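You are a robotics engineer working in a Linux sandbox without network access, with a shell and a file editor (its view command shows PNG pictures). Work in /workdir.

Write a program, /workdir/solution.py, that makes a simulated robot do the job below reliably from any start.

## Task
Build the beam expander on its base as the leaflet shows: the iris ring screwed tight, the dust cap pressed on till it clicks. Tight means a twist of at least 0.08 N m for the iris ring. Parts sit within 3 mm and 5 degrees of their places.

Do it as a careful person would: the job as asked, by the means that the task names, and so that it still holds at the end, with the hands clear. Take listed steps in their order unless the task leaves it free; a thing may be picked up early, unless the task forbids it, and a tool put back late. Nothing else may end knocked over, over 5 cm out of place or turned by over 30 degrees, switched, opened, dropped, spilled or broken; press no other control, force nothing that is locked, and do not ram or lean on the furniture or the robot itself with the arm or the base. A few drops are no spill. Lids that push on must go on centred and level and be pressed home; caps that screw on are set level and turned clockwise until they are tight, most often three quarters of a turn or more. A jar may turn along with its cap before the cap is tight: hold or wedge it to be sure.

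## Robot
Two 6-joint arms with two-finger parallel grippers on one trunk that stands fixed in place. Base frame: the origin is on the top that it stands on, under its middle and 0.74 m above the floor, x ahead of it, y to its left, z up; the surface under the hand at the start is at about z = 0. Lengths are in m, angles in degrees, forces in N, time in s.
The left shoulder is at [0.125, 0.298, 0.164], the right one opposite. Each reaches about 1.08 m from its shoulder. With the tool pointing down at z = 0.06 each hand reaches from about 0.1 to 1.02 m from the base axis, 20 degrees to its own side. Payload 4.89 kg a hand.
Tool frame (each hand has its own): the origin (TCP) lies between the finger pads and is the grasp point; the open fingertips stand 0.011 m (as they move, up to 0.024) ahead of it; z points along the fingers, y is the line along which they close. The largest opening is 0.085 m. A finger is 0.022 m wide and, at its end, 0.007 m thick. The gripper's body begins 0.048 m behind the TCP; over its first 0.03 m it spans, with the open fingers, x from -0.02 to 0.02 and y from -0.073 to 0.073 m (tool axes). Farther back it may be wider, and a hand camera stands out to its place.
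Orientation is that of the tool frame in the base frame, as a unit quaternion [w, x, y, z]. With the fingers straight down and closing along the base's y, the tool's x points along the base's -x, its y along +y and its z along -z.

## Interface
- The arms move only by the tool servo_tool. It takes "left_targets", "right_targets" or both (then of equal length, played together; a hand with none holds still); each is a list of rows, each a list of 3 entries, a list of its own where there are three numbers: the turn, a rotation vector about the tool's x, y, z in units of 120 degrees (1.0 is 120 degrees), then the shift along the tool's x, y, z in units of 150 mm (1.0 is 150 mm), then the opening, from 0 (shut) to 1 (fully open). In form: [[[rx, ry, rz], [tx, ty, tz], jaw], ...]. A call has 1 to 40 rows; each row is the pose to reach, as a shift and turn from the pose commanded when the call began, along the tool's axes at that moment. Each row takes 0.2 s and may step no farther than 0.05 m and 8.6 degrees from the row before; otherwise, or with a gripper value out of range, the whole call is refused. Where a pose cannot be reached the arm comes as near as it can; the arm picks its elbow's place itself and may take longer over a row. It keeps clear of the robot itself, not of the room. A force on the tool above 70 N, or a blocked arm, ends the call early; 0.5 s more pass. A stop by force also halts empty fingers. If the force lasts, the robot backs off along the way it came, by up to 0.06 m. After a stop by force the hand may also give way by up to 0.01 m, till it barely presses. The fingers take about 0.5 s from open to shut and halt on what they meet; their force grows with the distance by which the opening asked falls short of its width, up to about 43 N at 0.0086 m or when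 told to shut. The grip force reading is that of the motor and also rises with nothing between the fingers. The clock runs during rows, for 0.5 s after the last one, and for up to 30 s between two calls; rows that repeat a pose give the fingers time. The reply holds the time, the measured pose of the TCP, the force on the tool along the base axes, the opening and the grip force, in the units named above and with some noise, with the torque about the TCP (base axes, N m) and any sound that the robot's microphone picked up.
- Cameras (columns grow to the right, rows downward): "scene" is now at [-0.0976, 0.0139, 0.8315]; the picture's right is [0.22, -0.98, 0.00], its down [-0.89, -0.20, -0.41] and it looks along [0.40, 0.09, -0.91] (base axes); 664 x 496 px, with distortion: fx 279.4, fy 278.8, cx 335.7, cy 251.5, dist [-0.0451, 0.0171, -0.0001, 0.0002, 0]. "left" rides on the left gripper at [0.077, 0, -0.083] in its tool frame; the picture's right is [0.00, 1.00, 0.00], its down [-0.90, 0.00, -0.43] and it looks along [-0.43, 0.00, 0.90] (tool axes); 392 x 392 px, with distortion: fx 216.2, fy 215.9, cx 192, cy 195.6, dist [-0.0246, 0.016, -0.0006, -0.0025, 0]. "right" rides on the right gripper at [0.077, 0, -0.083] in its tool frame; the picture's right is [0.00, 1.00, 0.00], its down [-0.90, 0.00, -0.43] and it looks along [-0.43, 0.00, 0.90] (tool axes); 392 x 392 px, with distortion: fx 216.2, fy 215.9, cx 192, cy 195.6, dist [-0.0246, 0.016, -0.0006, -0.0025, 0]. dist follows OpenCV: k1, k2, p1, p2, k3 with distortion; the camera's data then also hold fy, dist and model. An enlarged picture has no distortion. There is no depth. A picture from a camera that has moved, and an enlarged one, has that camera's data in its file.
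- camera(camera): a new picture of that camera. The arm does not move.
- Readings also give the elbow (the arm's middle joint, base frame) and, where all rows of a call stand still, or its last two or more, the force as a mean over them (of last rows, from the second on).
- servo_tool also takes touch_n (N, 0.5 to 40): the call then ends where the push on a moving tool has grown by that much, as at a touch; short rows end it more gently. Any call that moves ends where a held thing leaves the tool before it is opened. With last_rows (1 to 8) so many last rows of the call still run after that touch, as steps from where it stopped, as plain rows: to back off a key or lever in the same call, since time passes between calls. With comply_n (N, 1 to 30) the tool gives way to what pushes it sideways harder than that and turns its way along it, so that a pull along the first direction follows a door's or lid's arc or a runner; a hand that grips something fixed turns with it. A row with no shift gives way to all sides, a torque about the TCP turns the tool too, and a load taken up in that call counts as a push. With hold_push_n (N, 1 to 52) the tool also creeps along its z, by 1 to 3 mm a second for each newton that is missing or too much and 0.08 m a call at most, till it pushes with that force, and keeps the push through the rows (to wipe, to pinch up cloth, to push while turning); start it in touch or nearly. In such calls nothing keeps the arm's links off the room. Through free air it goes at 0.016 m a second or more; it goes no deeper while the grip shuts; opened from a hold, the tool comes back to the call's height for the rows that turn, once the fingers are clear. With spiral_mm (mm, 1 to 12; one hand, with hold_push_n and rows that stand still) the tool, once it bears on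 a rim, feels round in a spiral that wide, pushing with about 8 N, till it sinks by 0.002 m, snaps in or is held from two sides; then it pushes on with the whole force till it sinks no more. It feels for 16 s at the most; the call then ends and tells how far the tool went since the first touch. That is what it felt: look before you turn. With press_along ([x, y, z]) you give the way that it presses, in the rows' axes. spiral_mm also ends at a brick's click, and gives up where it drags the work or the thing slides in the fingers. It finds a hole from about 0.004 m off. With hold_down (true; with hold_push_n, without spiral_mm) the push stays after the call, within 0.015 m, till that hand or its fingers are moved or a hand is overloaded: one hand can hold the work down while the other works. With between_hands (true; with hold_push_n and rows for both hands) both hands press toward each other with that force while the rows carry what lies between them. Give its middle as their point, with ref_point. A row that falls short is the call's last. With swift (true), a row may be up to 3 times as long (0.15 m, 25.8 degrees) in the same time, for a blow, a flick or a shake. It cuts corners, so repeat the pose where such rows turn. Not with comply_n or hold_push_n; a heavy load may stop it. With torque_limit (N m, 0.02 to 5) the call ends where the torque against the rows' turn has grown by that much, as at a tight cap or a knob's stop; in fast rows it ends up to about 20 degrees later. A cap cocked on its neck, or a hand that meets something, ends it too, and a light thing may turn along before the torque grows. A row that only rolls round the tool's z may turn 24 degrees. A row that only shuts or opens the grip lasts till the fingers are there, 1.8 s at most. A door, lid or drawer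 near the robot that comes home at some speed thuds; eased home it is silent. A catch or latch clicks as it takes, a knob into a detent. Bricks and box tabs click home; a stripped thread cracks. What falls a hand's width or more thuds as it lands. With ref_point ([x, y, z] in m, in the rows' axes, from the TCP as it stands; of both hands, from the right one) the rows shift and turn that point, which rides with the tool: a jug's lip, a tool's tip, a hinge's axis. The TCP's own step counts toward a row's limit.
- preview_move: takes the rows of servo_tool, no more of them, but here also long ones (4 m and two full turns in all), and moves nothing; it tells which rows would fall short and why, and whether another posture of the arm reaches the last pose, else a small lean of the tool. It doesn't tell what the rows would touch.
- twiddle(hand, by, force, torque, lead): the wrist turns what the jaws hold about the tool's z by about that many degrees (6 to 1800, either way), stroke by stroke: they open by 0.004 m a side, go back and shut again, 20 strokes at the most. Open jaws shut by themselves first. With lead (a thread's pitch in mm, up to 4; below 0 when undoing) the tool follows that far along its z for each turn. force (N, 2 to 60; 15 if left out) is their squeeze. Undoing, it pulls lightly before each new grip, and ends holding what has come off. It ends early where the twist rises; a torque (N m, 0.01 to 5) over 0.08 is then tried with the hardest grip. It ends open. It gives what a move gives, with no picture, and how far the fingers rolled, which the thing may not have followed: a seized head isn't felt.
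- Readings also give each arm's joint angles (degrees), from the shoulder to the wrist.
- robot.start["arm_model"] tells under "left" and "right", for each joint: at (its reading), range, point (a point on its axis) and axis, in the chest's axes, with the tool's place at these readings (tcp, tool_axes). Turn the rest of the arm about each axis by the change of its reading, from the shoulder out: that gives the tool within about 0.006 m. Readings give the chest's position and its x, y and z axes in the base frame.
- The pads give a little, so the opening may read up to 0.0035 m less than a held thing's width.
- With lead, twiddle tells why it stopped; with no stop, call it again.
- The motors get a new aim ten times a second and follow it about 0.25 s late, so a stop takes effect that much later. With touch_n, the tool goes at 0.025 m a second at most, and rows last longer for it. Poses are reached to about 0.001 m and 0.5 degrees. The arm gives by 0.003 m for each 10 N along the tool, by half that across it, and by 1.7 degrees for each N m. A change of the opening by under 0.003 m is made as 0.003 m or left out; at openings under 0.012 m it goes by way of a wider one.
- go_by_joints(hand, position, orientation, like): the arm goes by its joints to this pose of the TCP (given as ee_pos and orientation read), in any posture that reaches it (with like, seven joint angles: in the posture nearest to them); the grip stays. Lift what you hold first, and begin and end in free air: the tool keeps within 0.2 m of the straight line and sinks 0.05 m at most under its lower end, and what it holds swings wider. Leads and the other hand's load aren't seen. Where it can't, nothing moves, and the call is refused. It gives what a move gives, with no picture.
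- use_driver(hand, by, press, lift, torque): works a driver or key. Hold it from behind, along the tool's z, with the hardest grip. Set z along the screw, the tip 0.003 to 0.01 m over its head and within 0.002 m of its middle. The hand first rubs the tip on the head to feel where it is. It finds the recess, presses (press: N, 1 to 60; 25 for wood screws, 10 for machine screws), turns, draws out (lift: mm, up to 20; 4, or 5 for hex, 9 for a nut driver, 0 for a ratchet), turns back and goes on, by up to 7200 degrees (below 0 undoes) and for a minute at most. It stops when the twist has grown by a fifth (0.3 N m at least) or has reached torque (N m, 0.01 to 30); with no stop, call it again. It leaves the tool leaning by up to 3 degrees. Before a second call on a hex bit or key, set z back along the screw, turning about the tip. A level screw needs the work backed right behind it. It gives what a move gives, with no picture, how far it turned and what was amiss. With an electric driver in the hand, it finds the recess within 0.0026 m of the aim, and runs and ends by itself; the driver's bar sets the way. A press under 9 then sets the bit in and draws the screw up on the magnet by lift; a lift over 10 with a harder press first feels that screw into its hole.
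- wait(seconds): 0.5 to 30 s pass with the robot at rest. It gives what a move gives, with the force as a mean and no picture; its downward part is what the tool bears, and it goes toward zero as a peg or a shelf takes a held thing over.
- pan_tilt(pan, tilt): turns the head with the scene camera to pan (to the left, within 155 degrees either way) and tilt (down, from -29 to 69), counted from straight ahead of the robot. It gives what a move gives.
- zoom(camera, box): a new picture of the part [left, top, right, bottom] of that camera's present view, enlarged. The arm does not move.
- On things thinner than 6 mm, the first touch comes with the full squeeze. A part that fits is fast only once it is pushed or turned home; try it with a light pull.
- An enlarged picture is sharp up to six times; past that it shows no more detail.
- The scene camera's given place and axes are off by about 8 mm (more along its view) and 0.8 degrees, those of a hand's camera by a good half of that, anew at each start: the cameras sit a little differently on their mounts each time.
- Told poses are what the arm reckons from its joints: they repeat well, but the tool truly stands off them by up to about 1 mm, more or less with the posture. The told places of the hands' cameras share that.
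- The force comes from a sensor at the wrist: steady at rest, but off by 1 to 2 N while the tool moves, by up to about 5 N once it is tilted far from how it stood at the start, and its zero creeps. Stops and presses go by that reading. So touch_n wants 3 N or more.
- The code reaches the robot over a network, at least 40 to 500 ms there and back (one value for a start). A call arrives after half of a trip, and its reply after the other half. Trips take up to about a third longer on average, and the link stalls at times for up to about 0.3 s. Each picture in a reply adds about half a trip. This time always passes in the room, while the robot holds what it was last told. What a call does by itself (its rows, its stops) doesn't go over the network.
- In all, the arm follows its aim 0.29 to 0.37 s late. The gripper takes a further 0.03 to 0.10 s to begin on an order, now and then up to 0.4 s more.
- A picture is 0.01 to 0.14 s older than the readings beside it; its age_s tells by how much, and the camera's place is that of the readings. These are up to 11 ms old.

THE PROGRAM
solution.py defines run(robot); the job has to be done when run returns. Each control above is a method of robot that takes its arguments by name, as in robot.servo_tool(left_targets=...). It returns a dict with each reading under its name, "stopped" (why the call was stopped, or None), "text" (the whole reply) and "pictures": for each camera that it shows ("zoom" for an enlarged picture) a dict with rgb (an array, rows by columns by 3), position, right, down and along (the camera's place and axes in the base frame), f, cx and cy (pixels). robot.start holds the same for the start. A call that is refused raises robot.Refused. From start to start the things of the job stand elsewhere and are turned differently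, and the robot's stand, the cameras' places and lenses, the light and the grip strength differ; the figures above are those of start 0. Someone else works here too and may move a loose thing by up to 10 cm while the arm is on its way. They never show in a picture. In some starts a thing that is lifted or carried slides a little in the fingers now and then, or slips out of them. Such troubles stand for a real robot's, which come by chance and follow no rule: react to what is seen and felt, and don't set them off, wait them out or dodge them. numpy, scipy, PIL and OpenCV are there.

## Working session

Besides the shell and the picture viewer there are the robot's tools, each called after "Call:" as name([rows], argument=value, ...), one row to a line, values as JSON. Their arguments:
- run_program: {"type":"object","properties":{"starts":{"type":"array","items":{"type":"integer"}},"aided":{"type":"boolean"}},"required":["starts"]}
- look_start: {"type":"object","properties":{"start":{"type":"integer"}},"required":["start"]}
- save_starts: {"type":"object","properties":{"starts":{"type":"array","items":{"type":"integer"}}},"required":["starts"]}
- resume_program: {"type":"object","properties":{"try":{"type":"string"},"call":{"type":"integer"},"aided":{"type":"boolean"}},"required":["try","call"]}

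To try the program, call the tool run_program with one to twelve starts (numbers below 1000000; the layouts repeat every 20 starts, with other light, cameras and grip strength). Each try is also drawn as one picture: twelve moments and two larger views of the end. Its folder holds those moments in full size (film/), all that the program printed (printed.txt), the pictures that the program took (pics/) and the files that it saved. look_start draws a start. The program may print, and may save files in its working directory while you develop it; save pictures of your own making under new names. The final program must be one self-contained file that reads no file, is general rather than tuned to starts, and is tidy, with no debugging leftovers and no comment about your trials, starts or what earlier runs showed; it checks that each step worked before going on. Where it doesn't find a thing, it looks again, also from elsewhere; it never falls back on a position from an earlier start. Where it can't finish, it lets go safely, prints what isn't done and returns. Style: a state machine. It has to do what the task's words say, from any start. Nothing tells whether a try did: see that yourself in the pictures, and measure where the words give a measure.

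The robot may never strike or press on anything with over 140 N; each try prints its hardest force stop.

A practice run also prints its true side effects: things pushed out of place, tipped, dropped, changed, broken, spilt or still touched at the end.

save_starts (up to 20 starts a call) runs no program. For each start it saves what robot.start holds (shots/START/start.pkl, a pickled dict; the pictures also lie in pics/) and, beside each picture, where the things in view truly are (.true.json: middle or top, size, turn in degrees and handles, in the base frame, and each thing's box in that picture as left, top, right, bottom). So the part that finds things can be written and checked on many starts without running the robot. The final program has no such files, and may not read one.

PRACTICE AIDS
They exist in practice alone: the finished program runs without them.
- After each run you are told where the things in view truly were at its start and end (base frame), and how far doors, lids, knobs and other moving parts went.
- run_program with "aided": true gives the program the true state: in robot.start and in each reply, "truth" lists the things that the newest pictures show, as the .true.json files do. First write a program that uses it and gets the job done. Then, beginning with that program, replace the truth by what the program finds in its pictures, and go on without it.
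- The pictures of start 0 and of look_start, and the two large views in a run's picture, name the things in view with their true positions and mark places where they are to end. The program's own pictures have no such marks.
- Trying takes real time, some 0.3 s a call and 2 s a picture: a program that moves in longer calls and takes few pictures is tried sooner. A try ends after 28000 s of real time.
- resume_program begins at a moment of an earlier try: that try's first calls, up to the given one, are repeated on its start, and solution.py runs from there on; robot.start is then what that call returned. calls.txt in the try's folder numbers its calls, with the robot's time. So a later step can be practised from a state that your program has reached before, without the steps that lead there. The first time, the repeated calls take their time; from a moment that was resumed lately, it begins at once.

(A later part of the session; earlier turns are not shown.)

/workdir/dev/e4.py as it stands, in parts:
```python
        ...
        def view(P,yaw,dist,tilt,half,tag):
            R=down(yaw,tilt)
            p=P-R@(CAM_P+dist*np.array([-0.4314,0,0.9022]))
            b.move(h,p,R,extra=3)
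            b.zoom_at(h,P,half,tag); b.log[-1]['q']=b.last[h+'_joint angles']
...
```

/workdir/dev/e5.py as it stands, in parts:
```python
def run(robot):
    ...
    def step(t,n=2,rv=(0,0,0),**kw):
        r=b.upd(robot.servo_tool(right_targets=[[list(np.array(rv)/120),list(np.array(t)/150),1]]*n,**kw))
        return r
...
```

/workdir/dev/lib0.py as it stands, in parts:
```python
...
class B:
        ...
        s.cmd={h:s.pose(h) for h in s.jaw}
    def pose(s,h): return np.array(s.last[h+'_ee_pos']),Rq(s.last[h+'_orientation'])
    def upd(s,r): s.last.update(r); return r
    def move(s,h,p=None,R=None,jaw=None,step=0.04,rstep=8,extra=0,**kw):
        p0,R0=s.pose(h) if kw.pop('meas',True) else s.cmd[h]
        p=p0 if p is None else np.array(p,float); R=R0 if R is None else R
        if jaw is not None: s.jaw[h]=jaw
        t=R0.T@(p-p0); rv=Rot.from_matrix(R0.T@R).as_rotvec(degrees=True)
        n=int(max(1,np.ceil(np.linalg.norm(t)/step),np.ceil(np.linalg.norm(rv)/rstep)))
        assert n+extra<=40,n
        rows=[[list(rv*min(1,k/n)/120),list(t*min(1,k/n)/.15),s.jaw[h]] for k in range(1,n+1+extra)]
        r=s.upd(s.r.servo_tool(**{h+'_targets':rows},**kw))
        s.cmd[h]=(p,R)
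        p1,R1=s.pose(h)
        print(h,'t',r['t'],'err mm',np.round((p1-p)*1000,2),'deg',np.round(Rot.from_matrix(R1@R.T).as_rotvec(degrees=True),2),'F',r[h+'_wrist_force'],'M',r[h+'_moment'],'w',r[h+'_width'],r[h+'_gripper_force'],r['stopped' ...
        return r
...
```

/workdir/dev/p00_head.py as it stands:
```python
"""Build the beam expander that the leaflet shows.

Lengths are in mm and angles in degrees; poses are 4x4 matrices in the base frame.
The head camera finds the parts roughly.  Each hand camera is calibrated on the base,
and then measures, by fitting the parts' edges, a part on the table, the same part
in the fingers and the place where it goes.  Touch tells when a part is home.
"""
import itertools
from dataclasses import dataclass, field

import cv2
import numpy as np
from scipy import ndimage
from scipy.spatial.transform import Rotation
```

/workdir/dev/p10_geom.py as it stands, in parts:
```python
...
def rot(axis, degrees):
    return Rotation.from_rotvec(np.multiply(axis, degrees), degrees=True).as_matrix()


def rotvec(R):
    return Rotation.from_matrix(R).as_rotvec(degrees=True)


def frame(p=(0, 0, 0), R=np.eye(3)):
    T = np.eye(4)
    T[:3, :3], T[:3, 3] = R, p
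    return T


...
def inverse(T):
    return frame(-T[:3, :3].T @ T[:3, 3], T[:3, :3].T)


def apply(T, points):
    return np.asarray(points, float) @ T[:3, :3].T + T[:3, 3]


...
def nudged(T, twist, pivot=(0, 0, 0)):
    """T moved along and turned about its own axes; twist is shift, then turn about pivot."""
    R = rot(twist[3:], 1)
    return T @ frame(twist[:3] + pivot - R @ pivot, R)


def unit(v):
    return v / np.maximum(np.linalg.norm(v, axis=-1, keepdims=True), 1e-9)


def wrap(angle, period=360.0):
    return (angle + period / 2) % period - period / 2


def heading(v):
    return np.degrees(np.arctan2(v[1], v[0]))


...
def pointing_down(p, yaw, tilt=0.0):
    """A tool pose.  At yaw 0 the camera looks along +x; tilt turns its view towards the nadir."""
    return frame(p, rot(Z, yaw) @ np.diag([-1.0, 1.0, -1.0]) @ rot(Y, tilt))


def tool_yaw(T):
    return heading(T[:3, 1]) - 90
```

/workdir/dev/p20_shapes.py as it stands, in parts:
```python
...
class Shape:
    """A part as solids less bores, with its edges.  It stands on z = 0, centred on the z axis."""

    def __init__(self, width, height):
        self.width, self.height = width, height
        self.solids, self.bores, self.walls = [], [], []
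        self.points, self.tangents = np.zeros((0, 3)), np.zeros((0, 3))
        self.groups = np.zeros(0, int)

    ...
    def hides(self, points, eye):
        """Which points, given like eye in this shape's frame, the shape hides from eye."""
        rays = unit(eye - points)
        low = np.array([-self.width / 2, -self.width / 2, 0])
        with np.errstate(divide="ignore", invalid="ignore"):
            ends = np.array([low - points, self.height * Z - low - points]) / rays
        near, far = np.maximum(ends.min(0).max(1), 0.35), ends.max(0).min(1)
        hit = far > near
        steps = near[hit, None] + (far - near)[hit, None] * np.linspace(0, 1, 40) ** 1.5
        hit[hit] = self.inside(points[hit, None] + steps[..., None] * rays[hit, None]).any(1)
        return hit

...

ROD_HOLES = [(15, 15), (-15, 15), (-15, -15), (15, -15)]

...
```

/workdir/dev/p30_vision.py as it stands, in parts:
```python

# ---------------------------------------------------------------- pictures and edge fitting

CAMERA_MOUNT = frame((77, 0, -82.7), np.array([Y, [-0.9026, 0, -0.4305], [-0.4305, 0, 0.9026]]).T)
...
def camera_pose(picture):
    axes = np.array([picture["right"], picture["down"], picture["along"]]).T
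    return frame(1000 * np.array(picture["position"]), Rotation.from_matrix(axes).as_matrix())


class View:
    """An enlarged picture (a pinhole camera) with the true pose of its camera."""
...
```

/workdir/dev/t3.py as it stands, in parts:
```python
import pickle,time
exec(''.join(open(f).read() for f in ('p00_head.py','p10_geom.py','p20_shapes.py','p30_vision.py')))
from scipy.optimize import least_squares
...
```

```bash
cd /workdir/dev && python3 - <<'EOF'
s=open('p20_shapes.py').read()
s=s.replace('''    def __init__(self, width, height):
        self.width, self.height = width, height
''','''    def __init__(self, width, height, depth=None):
        self.width, self.height, self.depth = width, height, depth or width
''').replace("low = np.array([-self.width / 2, -self.width / 2, 0])","low = np.array([-self.width / 2, -self.depth / 2, 0])")
s=s.replace('''ROD_HOLES = [''','''class Assembly:
    """Several shapes, each at its pose, taken as one."""

    def __init__(self, members):
        self.members = members
        self.height = max(T[2, 3] + shape.height for shape, T in members)

    def hides(self, points, eye, but=None):
        hidden = np.zeros(len(points), bool)
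        for k, (shape, T) in enumerate(self.members):
            if k != but:
                hidden[~hidden] = shape.hides(apply(inverse(T), points[~hidden]), apply(inverse(T), eye))
        return hidden

    def outline(self, eye):
        pieces = []
        for k, (shape, T) in enumerate(self.members):
            points, tangents, groups = shape.outline(apply(inverse(T), eye))
            points = apply(T, points)
            seen = ~self.hides(points, eye, but=k)
            pieces.append((points[seen], tangents[seen] @ T[:3, :3].T, groups[seen]))
        return tuple(np.concatenate(column) for column in zip(*pieces))


def block(width, depth, height):
    shape = Shape(width, height, depth)
    shape.solids.append(lambda P: np.ones(P.shape[:-1], bool))
    return shape


def fingertip(opening):
    """How far the fingertips stand ahead of the TCP."""
    return np.sqrt(57.5 ** 2 - (opening / 2 - 5.5) ** 2) - 33


def fingers(opening):
    """What the fingers hide from the hand's camera, in the tool's frame."""
    tip, members = fingertip(opening), []
    for side in (-1, 1):
        for width, inner, outer, start, end in ((23, -0.4, 7.5, 38, -0.5), (16, 7, 14, 38, 5), (32, 0, 40, 60, 37)):
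            members.append((block(width, outer - inner, start - end),
                            frame((0, side * (opening + inner + outer) / 2, tip - start))))
    return Assembly(members)


ROD_HOLES = [''')
open('p20_shapes.py','w').write(s)
EOF
cat > p40_arm.py <<'EOF'


# ---------------------------------------------------------------- arms

FULL_OPENING = 85.0
SHOULDER_HEIGHT, UPPER_ARM, FOREARM, WRIST_OFFSET, WRIST_LINK, HAND_LENGTH = 164, 425, 392, 134, 100, 242
NEAREST_REACH, FARTHEST_REACH, ROLL_LIMIT = 268, 880, 166


class Trouble(Exception):
    """A step did not work out; the state machine decides what to try next."""


class Dropped(Trouble):
    """The part has left the fingers."""


def hand_spheres(opening):
    """The gripper and its camera as spheres (x, y, z, radius) in the tool's frame."""
    half, tip = opening / 2, fingertip(opening)
    side = [(6, half + 4, tip - 6, 6), (-6, half + 4, tip - 6, 6), (0, half + 6, tip - 22, 12),
            (0, half + 17, tip - 48, 17), (0, half / 2 + 42, -48, 17), (0, 58, -70, 18), (0, 22, -85, 25)]
    middle = [(0, 0, -72, 26), (0, 0, -115, 42), (0, 0, -160, 44), (0, 0, -200, 44), (-40, 0, -103, 26),
              (79, 0, -100, 27), (52, 0, -112, 14)]
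    return np.array(side + [(x, -y, z, r) for x, y, z, r in side] + middle, float)


class Hand:
    """One arm with its gripper and camera."""

    def __init__(self, robot, side):
        self.robot, self.side = robot, side
        self.inward = 1 if side == "right" else -1
        self.foot = 1000 * np.array([*robot.start["arm_model"][side]["point"][0][:2], 0])
        self.mount = CAMERA_MOUNT
        self.calibrated = self.parked = self.holding = False
        self.asked_opening = FULL_OPENING
        self._read(robot.start)
        self.aim = self.pose

    # Readings

    def _read(self, reply):
        w, x, y, z = reply[self.side + "_orientation"]
        self.pose = frame(1000 * np.array(reply[self.side + "_ee_pos"]), Rotation.from_quat([x, y, z, w]).as_matrix())
        self.opening = 1000 * reply[self.side + "_width"]
        self.force = np.array(reply[self.side + "_wrist_force"])
        self.moment = np.array(reply[self.side + "_moment"])
        self.stopped, self.text = reply["stopped"], reply["text"]

    def wait(self, seconds=0.5):
        self._read(self.robot.wait(seconds=seconds))

    def look(self, point, radius):
        """An enlarged picture of what lies within radius of a point."""
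        lens = self.robot.start["pictures"][self.side]
        q = apply(inverse(self.pose @ self.mount), point)
        size = np.array(lens["rgb"].shape[1::-1])
        half = np.clip(lens["f"] * radius * np.linalg.norm(q) / q[2] ** 2, size.min() / 12, size.min() / 2)
        middle = np.clip([lens["cx"], lens["cy"]] + lens["f"] * q[:2] / q[2], half, size - half)
        box = [int(v) for v in np.r_[middle - half, middle + half]]
        picture = self.robot.zoom(camera=self.side, box=box)["pictures"]["zoom"]
        tool = frame(self.pose[:3, 3], camera_pose(picture)[:3, :3] @ CAMERA_MOUNT[:3, :3].T)
        return View(picture, tool @ self.mount, tool)

    def screen(self):
        return fingers(self.opening), self.pose

    # Kinematics

    def posture(self, T):
        """The arm's joints (shoulder, elbow, three of the wrist), its heading and the last joint's angle."""
        wrist = T[:3, 3] - HAND_LENGTH * T[:3, 2]
        out = (wrist - self.foot) * [1, 1, 0]
        reach = max(np.linalg.norm(out), WRIST_OFFSET + 1)
        bearing = heading(out) - self.inward * np.degrees(np.arcsin(WRIST_OFFSET / reach))
        ahead, left = rot(Z, bearing)[:, :2].T
        link = unit(np.cross(T[:3, 2], left))
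        bend = wrist - WRIST_LINK * link
        first = bend - self.inward * WRIST_OFFSET * left
        shoulder = self.foot + SHOULDER_HEIGHT * Z
        span = np.clip(np.linalg.norm(first - shoulder), 100, UPPER_ARM + FOREARM - 1)
        along = (UPPER_ARM ** 2 - FOREARM ** 2 + span ** 2) / (2 * span)
        line = unit(first - shoulder)
        elbow = shoulder + along * line + np.sqrt(max(UPPER_ARM ** 2 - along ** 2, 0)) * np.cross(line, left)
        roll = np.degrees(np.arctan2(T[:3, 1] @ link, -T[:3, 0] @ link))
        return (shoulder + self.inward * WRIST_OFFSET * left, elbow, first, bend, wrist), bearing, roll

    def reaches(self, T):
        reach = np.linalg.norm(T[:2, 3] - self.foot[:2] - HAND_LENGTH * T[:2, 2])
        nearest = NEAREST_REACH - np.clip(T[2, 3] - 60, 0, 120) / 4
        return nearest < reach < FARTHEST_REACH and abs(self.posture(T)[2]) < ROLL_LIMIT

    def spheres(self, T, opening):
        """The hand and the arm as spheres in the base frame."""
        (shoulder, elbow, first, bend, wrist), _, _ = self.posture(T)
        own = hand_spheres(opening)
        offset = shoulder - self.foot - SHOULDER_HEIGHT * Z
        links = [(wrist, bend, 3, 52), (bend, first, 4, 52), (first, elbow, 8, 48), (elbow + offset, shoulder, 7, 62)]
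        return np.vstack([np.c_[apply(T, own[:, :3]), own[:, 3]]]
                         + [np.c_[np.linspace(a, b, count), np.full(count, r)] for a, b, count, r in links])

    def path(self, A, B, step=40.0, turn=7.5, round_foot=False):
        """Poses from A to B, straight or round the arm's foot, turning the way that the last joint allows."""
        (_, from_bearing, from_roll), (_, to_bearing, to_roll) = self.posture(A), self.posture(B)
        swing = wrap(to_bearing) - wrap(from_bearing)
        spin = wrap(tool_yaw(B) - tool_yaw(A) - swing + to_roll - from_roll) + swing - to_roll + from_roll
        rest = rotvec(A[:3, :3].T @ rot(Z, -spin) @ B[:3, :3])
        a, b = A[:3, 3] - self.foot, B[:3, 3] - self.foot
        arc = wrap(heading(b) - heading(a) - swing) + swing if round_foot else 0.0
        b = rot(Z, -arc) @ b
        length = np.linalg.norm(b - a) + abs(np.radians(arc)) * max(np.linalg.norm(a[:2]), np.linalg.norm(b[:2]))
        count = int(np.ceil(max(length / step, (abs(spin) + np.linalg.norm(rest)) / turn, 1)))
        shares = np.arange(1, count + 1) / count
        if count > 2 and step > 10:
            speeds = np.r_[0.3, 0.7, np.ones(count - 2), 0.7, 0.3]
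            shares = np.cumsum(speeds) / speeds.sum()
        return [frame(self.foot + rot(Z, s * arc) @ (a + s * (b - a)), rot(Z, s * spin) @ A[:3, :3] @ rot(rest, s))
                for s in shares]

    # Motion

    def _rows(self, poses):
        steps = [inverse(self.aim) @ T for T in poses]
        jaw = float(np.clip(self.asked_opening / FULL_OPENING, 0, 1))
        return {self.side + "_targets": [[(rotvec(S[:3, :3]) / 120).tolist(), (S[:3, 3] / 150).tolist(), jaw]
                                         for S in steps]}

    def play(self, poses, **options):
        """Run through the poses.  Returns False if a touch or a twist ended the move early."""
        while poses:
            turned = [np.linalg.norm(rotvec(self.aim[:3, :3].T @ T[:3, :3])) > 165 for T in poses[:40]]
            count = turned.index(True) if any(turned) else len(turned)
            self._read(self.robot.servo_tool(**self._rows(poses[:count]), **options))
            if self.holding and self.opening < self.asked_opening + 1.2:
                self.aim, self.holding = self.pose, False
                raise Dropped("the part slipped out of the fingers")
            if self.stopped:
                self.aim = self.pose
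                return False
            goal, poses = poses[count - 1], poses[count:]
            self._track(goal, options)
        return True

    def _track(self, goal, options):
        """The rows count from the commanded pose, which is not told: follow it through the readings' scatter."""
        if "hold_push_n" in options or "comply_n" in options:
            self.aim = self.pose
        elif "touch_n" in options:
            self.aim = goal
        else:
            gap = inverse(goal) @ self.pose
            self.aim = nudged(goal, np.clip(np.r_[gap[:3, 3], rotvec(gap[:3, :3])], -1, 1) * np.repeat([0.3, 0.1], 3))

    def go(self, *goals, step=40.0, round_foot=False):
        """Move freely through the goals and come to rest at the last."""
        poses = []
        for start, goal in zip((self.aim,) + goals, goals):
            poses += self.path(start, goal, step, round_foot=round_foot)
        self.parked = False
        if not self.play(poses + poses[-1:]):
            raise Trouble(f"the {self.side} arm was stopped: {self.stopped}")
        gap = inverse(goals[-1]) @ self.pose
        if np.linalg.norm(gap[:3, 3]) > 5 or np.linalg.norm(rotvec(gap[:3, :3])) > 3:
            raise Trouble(f"the {self.side} arm fell short of its goal")

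    def feel(self, *legs, force=5.0):
        """Move along (goal, mm a row) legs till the push has grown by force.  Returns True if it did."""
        poses, start = [], self.aim
        for goal, step in legs:
            poses += self.path(start, goal, step)
            start = goal
        return not self.play(poses, touch_n=force)

    def set_opening(self, opening):
        self.asked_opening = opening
        self.play([self.aim] * 2)

    def grip(self, width, squeeze=4.5):
        """Shut on something this wide.  Returns whether it is there."""
        self.set_opening(width - squeeze)
        self.holding = -min(2.5, squeeze - 1.5) < self.opening - width < 1.5
        return self.holding

    def release(self, opening):
        self.holding = False
        self.set_opening(opening)

    def park(self, height=430.0):
        """Swing the arm back over its own side, out of the other arm's way and of the head camera's view."""
        if self.parked:
            return
        here = self.aim[:3, 3]
        out = unit((here - self.foot) * [1, 1, 0])
        raised = frame(np.r_[here[:2], max(here[2], 330)], self.aim[:3, :3])
        front = pointing_down(self.foot + 400 * out + height * Z, heading(out))
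        back = pointing_down(self.foot + rot(Z, -self.inward * 125) @ (400 * X) + height * Z, -self.inward * 125)
        self.go(raised, front)
        self.go(back, step=46, round_foot=True)
        self.parked = True

    def unpark(self, height=430.0):
        if self.parked:
            bearing = self.inward * 35
            self.go(pointing_down(self.foot + rot(Z, bearing) @ (400 * X) + height * Z, bearing), step=46, round_foot=True)
EOF
cat > t4.py <<'EOF'
import pickle,time
exec(''.join(open(f).read() for f in ('p00_head.py','p10_geom.py','p20_shapes.py','p30_vision.py','p40_arm.py')))
np.set_printoptions(suppress=True,precision=1,linewidth=170)
class R: start=pickle.load(open('../shots/0/start.pkl','rb'))
for s in ('left','right'):
    h=Hand(R,s); print(np.array(h.posture(h.pose)[0]),h.posture(h.pose)[1:],R.start[s+'_joint angles'],R.start[s+'_elbow'])
L=pickle.load(open('../runs/006_start3/log.pkl','rb'))
for l in L[:9]+L[30:36]:
    h=Hand(R,l['hand']); print(np.array(h.posture(frame(l['p']*1e3,l['R']))[1:]),l['q'])
EOF
python3 t4.py
```

```text
[[122.8 301.6 164. ]
 [-74.6 348.7 560.8]
 [271.4 532.1 542.4]
 [334.1 413.7 542.4]
 [422.5 460.5 542.5]] (np.float64(27.930749848827467), np.float64(27.930797271620953)) [-28.0, -21.0, 0.0, 113.7, 92.7, 90.0, -28.0] [-0.0709, 0.3419, 0.561]
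[[ -11.5 -306.7  164. ]
 [ 137.7 -371.   579. ]
 [ 461.1 -166.9  492.6]
 [ 389.5  -53.6  492.6]
 [ 474.1   -0.2  492.6]] (np.float64(32.25666199984617), np.float64(32.25666199984617)) [32.2, 12.5, 0.0, 90.2, 102.7, 90.0, 32.3] [0.1341, -0.3651, 0.5789]
[ 45.4 -14.5] [45.4, -0.1, 0.0, 120.0, 119.9, 89.7, -14.6]
[46.6 46.2] [46.6, 0.5, 0.0, 119.5, 120.3, 90.0, 46.3]
[47.1 87.5] [47.1, 1.6, 0.0, 118.4, 120.1, 90.2, 87.5]
[ 44.5 -75.6] [44.5, 0.5, 0.0, 119.4, 119.9, 89.8, -75.6]
[  44.9 -115.2] [44.9, 1.4, 0.0, 118.5, 120.0, 90.3, -115.2]
[ 46.  -14.1] [46.0, 6.7, 0.0, 120.4, 126.9, 90.0, -14.1]
[ 44.5 -15.6] [44.5, -8.4, 0.0, 117.4, 108.8, 90.0, -15.6]
[ 48.5 -10.5] [48.5, 17.2, 0.0, 102.0, 99.7, 93.9, -10.6]
[ 42.7 -17. ] [42.7, -3.6, 0.0, 134.6, 145.6, 85.4, -16.9]
[-45.6  74.4] [45.7, 1.8, 0.0, 118.1, 119.7, 90.2, -74.3]
[-45.4 114.8] [45.5, 2.7, 0.0, 117.1, 119.9, 89.8, -114.7]
[-46.9  13. ] [47.0, 7.8, 0.0, 119.3, 127.1, 90.0, -12.9]
[-45.5  14.2] [45.5, -7.3, 0.0, 116.5, 109.3, 90.2, -14.3]
[-49.2  10.2] [49.3, 18.4, 0.0, 100.3, 98.9, 93.7, -10.2]
[-43.7  15.9] [43.7, -2.2, 0.0, 133.0, 145.2, 85.6, -15.8]
```

```bash
cd /workdir/dev; ls -la . ../runs ../pics | head -100; cat p00_head.py p10_geom.py p20_shapes.py
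```

```text
.:
total 100
drwxr-xr-x 2 agent agent  4096 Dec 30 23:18 .
drwxr-xr-x 7 agent agent  4096 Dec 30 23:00 ..
-rw-r--r-- 1 agent agent   518 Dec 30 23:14 dbg.py
-rw-r--r-- 1 agent agent  1026 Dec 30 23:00 e1.py
-rw-r--r-- 1 agent agent  1998 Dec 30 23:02 e2.py
-rw-r--r-- 1 agent agent   863 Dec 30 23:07 e3.py
-rw-r--r-- 1 agent agent  1712 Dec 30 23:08 e4.py
-rw-r--r-- 1 agent agent   800 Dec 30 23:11 e5.py
-rw-r--r-- 1 agent agent  2197 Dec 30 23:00 lib0.py
-rw-r--r-- 1 agent agent  2848 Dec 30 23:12 meas0.py
-rw-r--r-- 1 agent agent   531 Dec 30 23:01 mont.py
-rw-r--r-- 1 agent agent   546 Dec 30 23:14 p00_head.py
-rw-r--r-- 1 agent agent  1786 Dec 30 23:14 p10_geom.py
-rw-r--r-- 1 agent agent  7804 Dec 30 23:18 p20_shapes.py
-rw-r--r-- 1 agent agent  8368 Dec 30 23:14 p30_vision.py
-rw-r--r-- 1 agent agent 10076 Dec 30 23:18 p40_arm.py
-rw-r--r-- 1 agent agent  1045 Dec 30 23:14 t1.py
-rw-r--r-- 1 agent agent  2025 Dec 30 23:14 t2.py
-rw-r--r-- 1 agent agent  1840 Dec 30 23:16 t3.py
-rw-r--r-- 1 agent agent   576 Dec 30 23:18 t4.py

../pics:
total 16344
drwxr-xr-x 2 agent agent    4096 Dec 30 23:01 .
drwxr-xr-x 7 agent agent    4096 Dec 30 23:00 ..
-rw-r--r-- 1 agent agent 1589650 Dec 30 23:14 a.png
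-rw-r--r-- 1 agent agent 1426590 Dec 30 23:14 b.png
-rw-r--r-- 1 agent agent 1866874 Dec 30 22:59 leaf.png
-rw-r--r-- 1 agent agent 1664409 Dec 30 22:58 m0.png
-rw-r--r-- 1 agent agent 1838007 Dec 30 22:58 m1.png
-rw-r--r-- 1 agent agent 1696075 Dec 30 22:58 m2.png
-rw-r--r-- 1 agent agent 1795125 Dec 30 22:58 m3.png
-rw-r--r-- 1 agent agent 1624406 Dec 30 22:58 m4.png
-rw-r--r-- 1 agent agent 2359988 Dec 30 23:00 mrest.png
-rw-r--r-- 1 agent agent  841971 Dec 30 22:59 parts.png

../runs:
total 36
drwxr-xr-x 9 agent agent 4096 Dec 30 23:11 .
drwxr-xr-x 7 agent agent 4096 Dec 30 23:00 ..
drwxr-xr-x 4 agent agent 4096 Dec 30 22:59 002_start3
drwxr-xr-x 4 agent agent 4096 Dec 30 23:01 003_start3
drwxr-xr-x 4 agent agent 4096 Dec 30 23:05 004_start3
drwxr-xr-x 4 agent agent 4096 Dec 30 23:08 005_start3
drwxr-xr-x 4 agent agent 4096 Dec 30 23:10 006_start3
drwxr-xr-x 4 agent agent 4096 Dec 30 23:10 006_start5
drwxr-xr-x 4 agent agent 4096 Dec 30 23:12 007_start3
"""Build the beam expander that the leaflet shows.

Lengths are in mm and angles in degrees; poses are 4x4 matrices in the base frame.
The head camera finds the parts roughly.  Each hand camera is calibrated on the base,
and then measures, by fitting the parts' edges, a part on the table, the same part
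in the fingers and the place where it goes.  Touch tells when a part is home.
"""
import itertools
from dataclasses import dataclass, field

import cv2
import numpy as np
from scipy import ndimage
from scipy.spatial.transform import Rotation


# ---------------------------------------------------------------- geometry

X, Y, Z = np.eye(3)


def rot(axis, degrees):
    return Rotation.from_rotvec(np.multiply(axis, degrees), degrees=True).as_matrix()


def rotvec(R):
    return Rotation.from_matrix(R).as_rotvec(degrees=True)


def frame(p=(0, 0, 0), R=np.eye(3)):
    T = np.eye(4)
    T[:3, :3], T[:3, 3] = R, p
    return T


def upright(p, yaw=0.0):
    return frame(p, rot(Z, yaw))


def inverse(T):
    return frame(-T[:3, :3].T @ T[:3, 3], T[:3, :3].T)


def apply(T, points):
    return np.asarray(points, float) @ T[:3, :3].T + T[:3, 3]


def shifted(T, step):
    return frame(T[:3, 3] + step, T[:3, :3])


def nudged(T, twist, pivot=(0, 0, 0)):
    """T moved along and turned about its own axes; twist is shift, then turn about pivot."""
    R = rot(twist[3:], 1)
    return T @ frame(twist[:3] + pivot - R @ pivot, R)


def unit(v):
    return v / np.maximum(np.linalg.norm(v, axis=-1, keepdims=True), 1e-9)


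def wrap(angle, period=360.0):
    return (angle + period / 2) % period - period / 2


def heading(v):
    return np.degrees(np.arctan2(v[1], v[0]))


def yaw_of(T):
    return heading(T[:3, 0])


def lean_of(T):
    return np.degrees(np.arccos(np.clip(T[2, 2], -1, 1)))


def apart(A, B):
    """Level distance between two poses."""
    return np.linalg.norm(A[:2, 3] - B[:2, 3])


def turn_onto(a, b):
    """The smallest rotation that takes direction a to direction b."""
    return Rotation.align_vectors([b], [a])[0].as_matrix()


def pointing_down(p, yaw, tilt=0.0):
    """A tool pose.  At yaw 0 the camera looks along +x; tilt turns its view towards the nadir."""
    return frame(p, rot(Z, yaw) @ np.diag([-1.0, 1.0, -1.0]) @ rot(Y, tilt))


def tool_yaw(T):
    return heading(T[:3, 1]) - 90


# ---------------------------------------------------------------- part shapes

class Shape:
    """A part as solids less bores, with its edges.  It stands on z = 0, centred on the z axis."""

    def __init__(self, width, height, depth=None):
        self.width, self.height, self.depth = width, height, depth or width
        self.solids, self.bores, self.walls = [], [], []
        self.points, self.tangents = np.zeros((0, 3)), np.zeros((0, 3))
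        self.groups = np.zeros(0, int)

    def _edge(self, points, tangents):
        self.points = np.vstack([self.points, points])
        self.tangents = np.vstack([self.tangents, np.broadcast_to(tangents, points.shape)])
        self.groups = np.r_[self.groups, np.full(len(points), self.groups.max(initial=-1) + 1)]

    def _line(self, a, b):
        count = int(np.linalg.norm(b - a) / 1.5)
        self._edge(a + np.outer((np.arange(count) + 0.5) / count, b - a), unit(b - a))

    def turned(self, profile, at=(0, 0), bore=False, edges=None):
        """Add or bore out a body of revolution; profile lists (z, radius), edges those that show."""
        zs, rs = np.array(profile, float).T

        def inside(P):
            return np.hypot(P[..., 0] - at[0], P[..., 1] - at[1]) < np.interp(P[..., 2], zs, rs, 0, 0)

        (self.bores if bore else self.solids).append(inside)
        for z, r in profile if edges is None else [profile[i] for i in edges]:
            a = np.linspace(0, 2 * np.pi, int(np.clip(4 * r, 20, 80)), endpoint=False)
            radial = np.c_[np.cos(a), np.sin(a), 0 * a]
            self._edge(radial * r + [*at, z], np.cross(Z, radial))
        if not bore:
            self.walls += [(np.array(at, float), r0, z0, z1)
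                           for (z0, r0), (z1, r1) in zip(profile, profile[1:]) if r0 == r1]
        return self

    def squared(self, half, corner, z0, z1):
        """Add a square block with bevelled corners."""
        def inside(P):
            x, y = np.abs(P[..., 0]), np.abs(P[..., 1])
            return (np.maximum(x, y) < half) & (x + y < 2 * half - corner) & (P[..., 2] > z0) & (P[..., 2] < z1)

        self.solids.append(inside)
        for R in (rot(Z, a) for a in (0, 90, 180, 270)):
            ends = [R @ [half, s * (half - corner), 0] for s in (-1, 1)]
            for z in (z0, z1):
                self._line(ends[0] + z * Z, ends[1] + z * Z)
            for end in ends:
                self._line(end + z0 * Z, end + z1 * Z)
        return self

    def inside(self, P):
        found = np.any([solid(P) for solid in self.solids], axis=0)
        if self.bores and found.any():
            found[found] = ~np.any([bore(P[found]) for bore in self.bores], axis=0)
        return found

    def hides(self, points, eye):
        """Which points, given like eye in this shape's frame, the shape hides from eye."""
        rays = unit(eye - points)
        low = np.array([-self.width / 2, -self.depth / 2, 0])
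        with np.errstate(divide="ignore", invalid="ignore"):
            ends = np.array([low - points, self.height * Z - low - points]) / rays
        near, far = np.maximum(ends.min(0).max(1), 0.35), ends.max(0).min(1)
        hit = far > near
        steps = near[hit, None] + (far - near)[hit, None] * np.linspace(0, 1, 40) ** 1.5
        hit[hit] = self.inside(points[hit, None] + steps[..., None] * rays[hit, None]).any(1)
        return hit

    def outline(self, eye):
        """Points, tangents and group numbers of the edges and round walls' outlines that eye sees."""
        points, tangents, groups = [self.points], [self.tangents], [self.groups]
        for k, (at, r, z0, z1) in enumerate(self.walls):
            away = np.linalg.norm(eye[:2] - at)
            if away > 1.2 * r:
                zs = np.linspace(z0, z1, int(np.clip((z1 - z0) / 1.5, 2, 40)) + 2)[1:-1]
                for side in (-1, 1):
                    a = np.radians(heading(eye[:2] - at)) + side * np.arccos(r / away)
                    points.append(np.outer(zs, Z) + [*(at + r * np.array([np.cos(a), np.sin(a)])), 0])
                    tangents.append(np.tile(Z, (len(zs), 1)))
                    groups.append(np.full(len(zs), -1 - k))
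        points, tangents, groups = np.vstack(points), np.vstack(tangents), np.concatenate(groups)
        seen = ~self.hides(points, eye)
        return points[seen], tangents[seen], groups[seen]


class Assembly:
    """Several shapes, each at its pose, taken as one."""

    def __init__(self, members):
        self.members = members
        self.height = max(T[2, 3] + shape.height for shape, T in members)

    def hides(self, points, eye, but=None):
        hidden = np.zeros(len(points), bool)
        for k, (shape, T) in enumerate(self.members):
            if k != but:
                hidden[~hidden] = shape.hides(apply(inverse(T), points[~hidden]), apply(inverse(T), eye))
        return hidden

    def outline(self, eye):
        pieces = []
        for k, (shape, T) in enumerate(self.members):
            points, tangents, groups = shape.outline(apply(inverse(T), eye))
            points = apply(T, points)
            seen = ~self.hides(points, eye, but=k)
            pieces.append((points[seen], tangents[seen] @ T[:3, :3].T, groups[seen]))
        return tuple(np.concatenate(column) for column in zip(*pieces))


def block(width, depth, height):
    shape = Shape(width, height, depth)
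    shape.solids.append(lambda P: np.ones(P.shape[:-1], bool))
    return shape


def fingertip(opening):
    """How far the fingertips stand ahead of the TCP."""
    return np.sqrt(57.5 ** 2 - (opening / 2 - 5.5) ** 2) - 33


def fingers(opening):
    """What the fingers hide from the hand's camera, in the tool's frame."""
    tip, members = fingertip(opening), []
    for side in (-1, 1):
        for width, inner, outer, start, end in ((23, -0.4, 7.5, 38, -0.5), (16, 7, 14, 38, 5), (32, 0, 40, 60, 37)):
            members.append((block(width, outer - inner, start - end),
                            frame((0, side * (opening + inner + outer) / 2, tip - start))))
    return Assembly(members)


ROD_HOLES = [(15, 15), (-15, 15), (-15, -15), (15, -15)]


def base_shape():
    shape = Shape(110, 54).turned([(0, 55), (12, 55)], edges=[]).squared(20.3, 2, 12, 53.9)
    shape.walls = []
    for at in ROD_HOLES:
        shape.turned([(26, 3.12), (53.2, 3.12), (54, 3.9)], at, bore=True, edges=[1, 2])
    return shape.turned([(50, 12.8), (53.1, 12.95), (54, 13.75)], bore=True)


def plate_shape(end_plate):
    shape = Shape(40.6, 19.7 if end_plate else 12.7).squared(20.3, 1.5, 0, 12.6)
    for at in ROD_HOLES:
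        shape.turned([(0, 3.18), (12, 3.18), (12.7, 3.9)], at, bore=True, edges=[1, 2])
    if end_plate:
        shape.turned([(12.6, 12.9), (19.2, 12.9), (19.7, 12.4)], edges=[1])
        return shape.turned([(0, 10), (19.7, 10)], bore=True)
    return shape.turned([(0, 10), (7.7, 10), (7.7, 12.95), (11.9, 12.95), (12.7, 13.7)], bore=True, edges=[0, 1, 3, 4])


def cell_shape():
    shape = Shape(25.4, 14).turned([(0, 12), (0.7, 12.7), (13.2, 12.7), (14, 12)], edges=[1, 2, 3])
    return shape.turned([(11, 9.5), (14, 9.5)], bore=True, edges=[1])


def tube_shape(height):
    shape = Shape(30.5, height).turned([(0, 15.25), (height, 15.25)])
    return shape.turned([(0, 13.1), (height - 0.3, 13.1), (height, 13.4)], bore=True, edges=[0, 1])


def iris_shape():
    shape = Shape(34, 21).turned([(0, 16.6), (14, 16.6)], edges=[])
    shape.turned([(14, 13), (20, 13), (21, 12)], edges=[0, 1, 2])
    return shape.turned([(0, 3.7), (19.3, 3.7), (19.3, 10.4), (21, 10.4)], bore=True, edges=[1, 3])


def cap_shape():
    return Shape(32, 13).turned([(0, 16), (12, 16), (13, 15)])


def rod_shape():
    return Shape(6, 125).turned([(0, 2.2), (0.8, 3), (124.2, 3), (125, 2.2)], edges=[1, 2, 3])
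```

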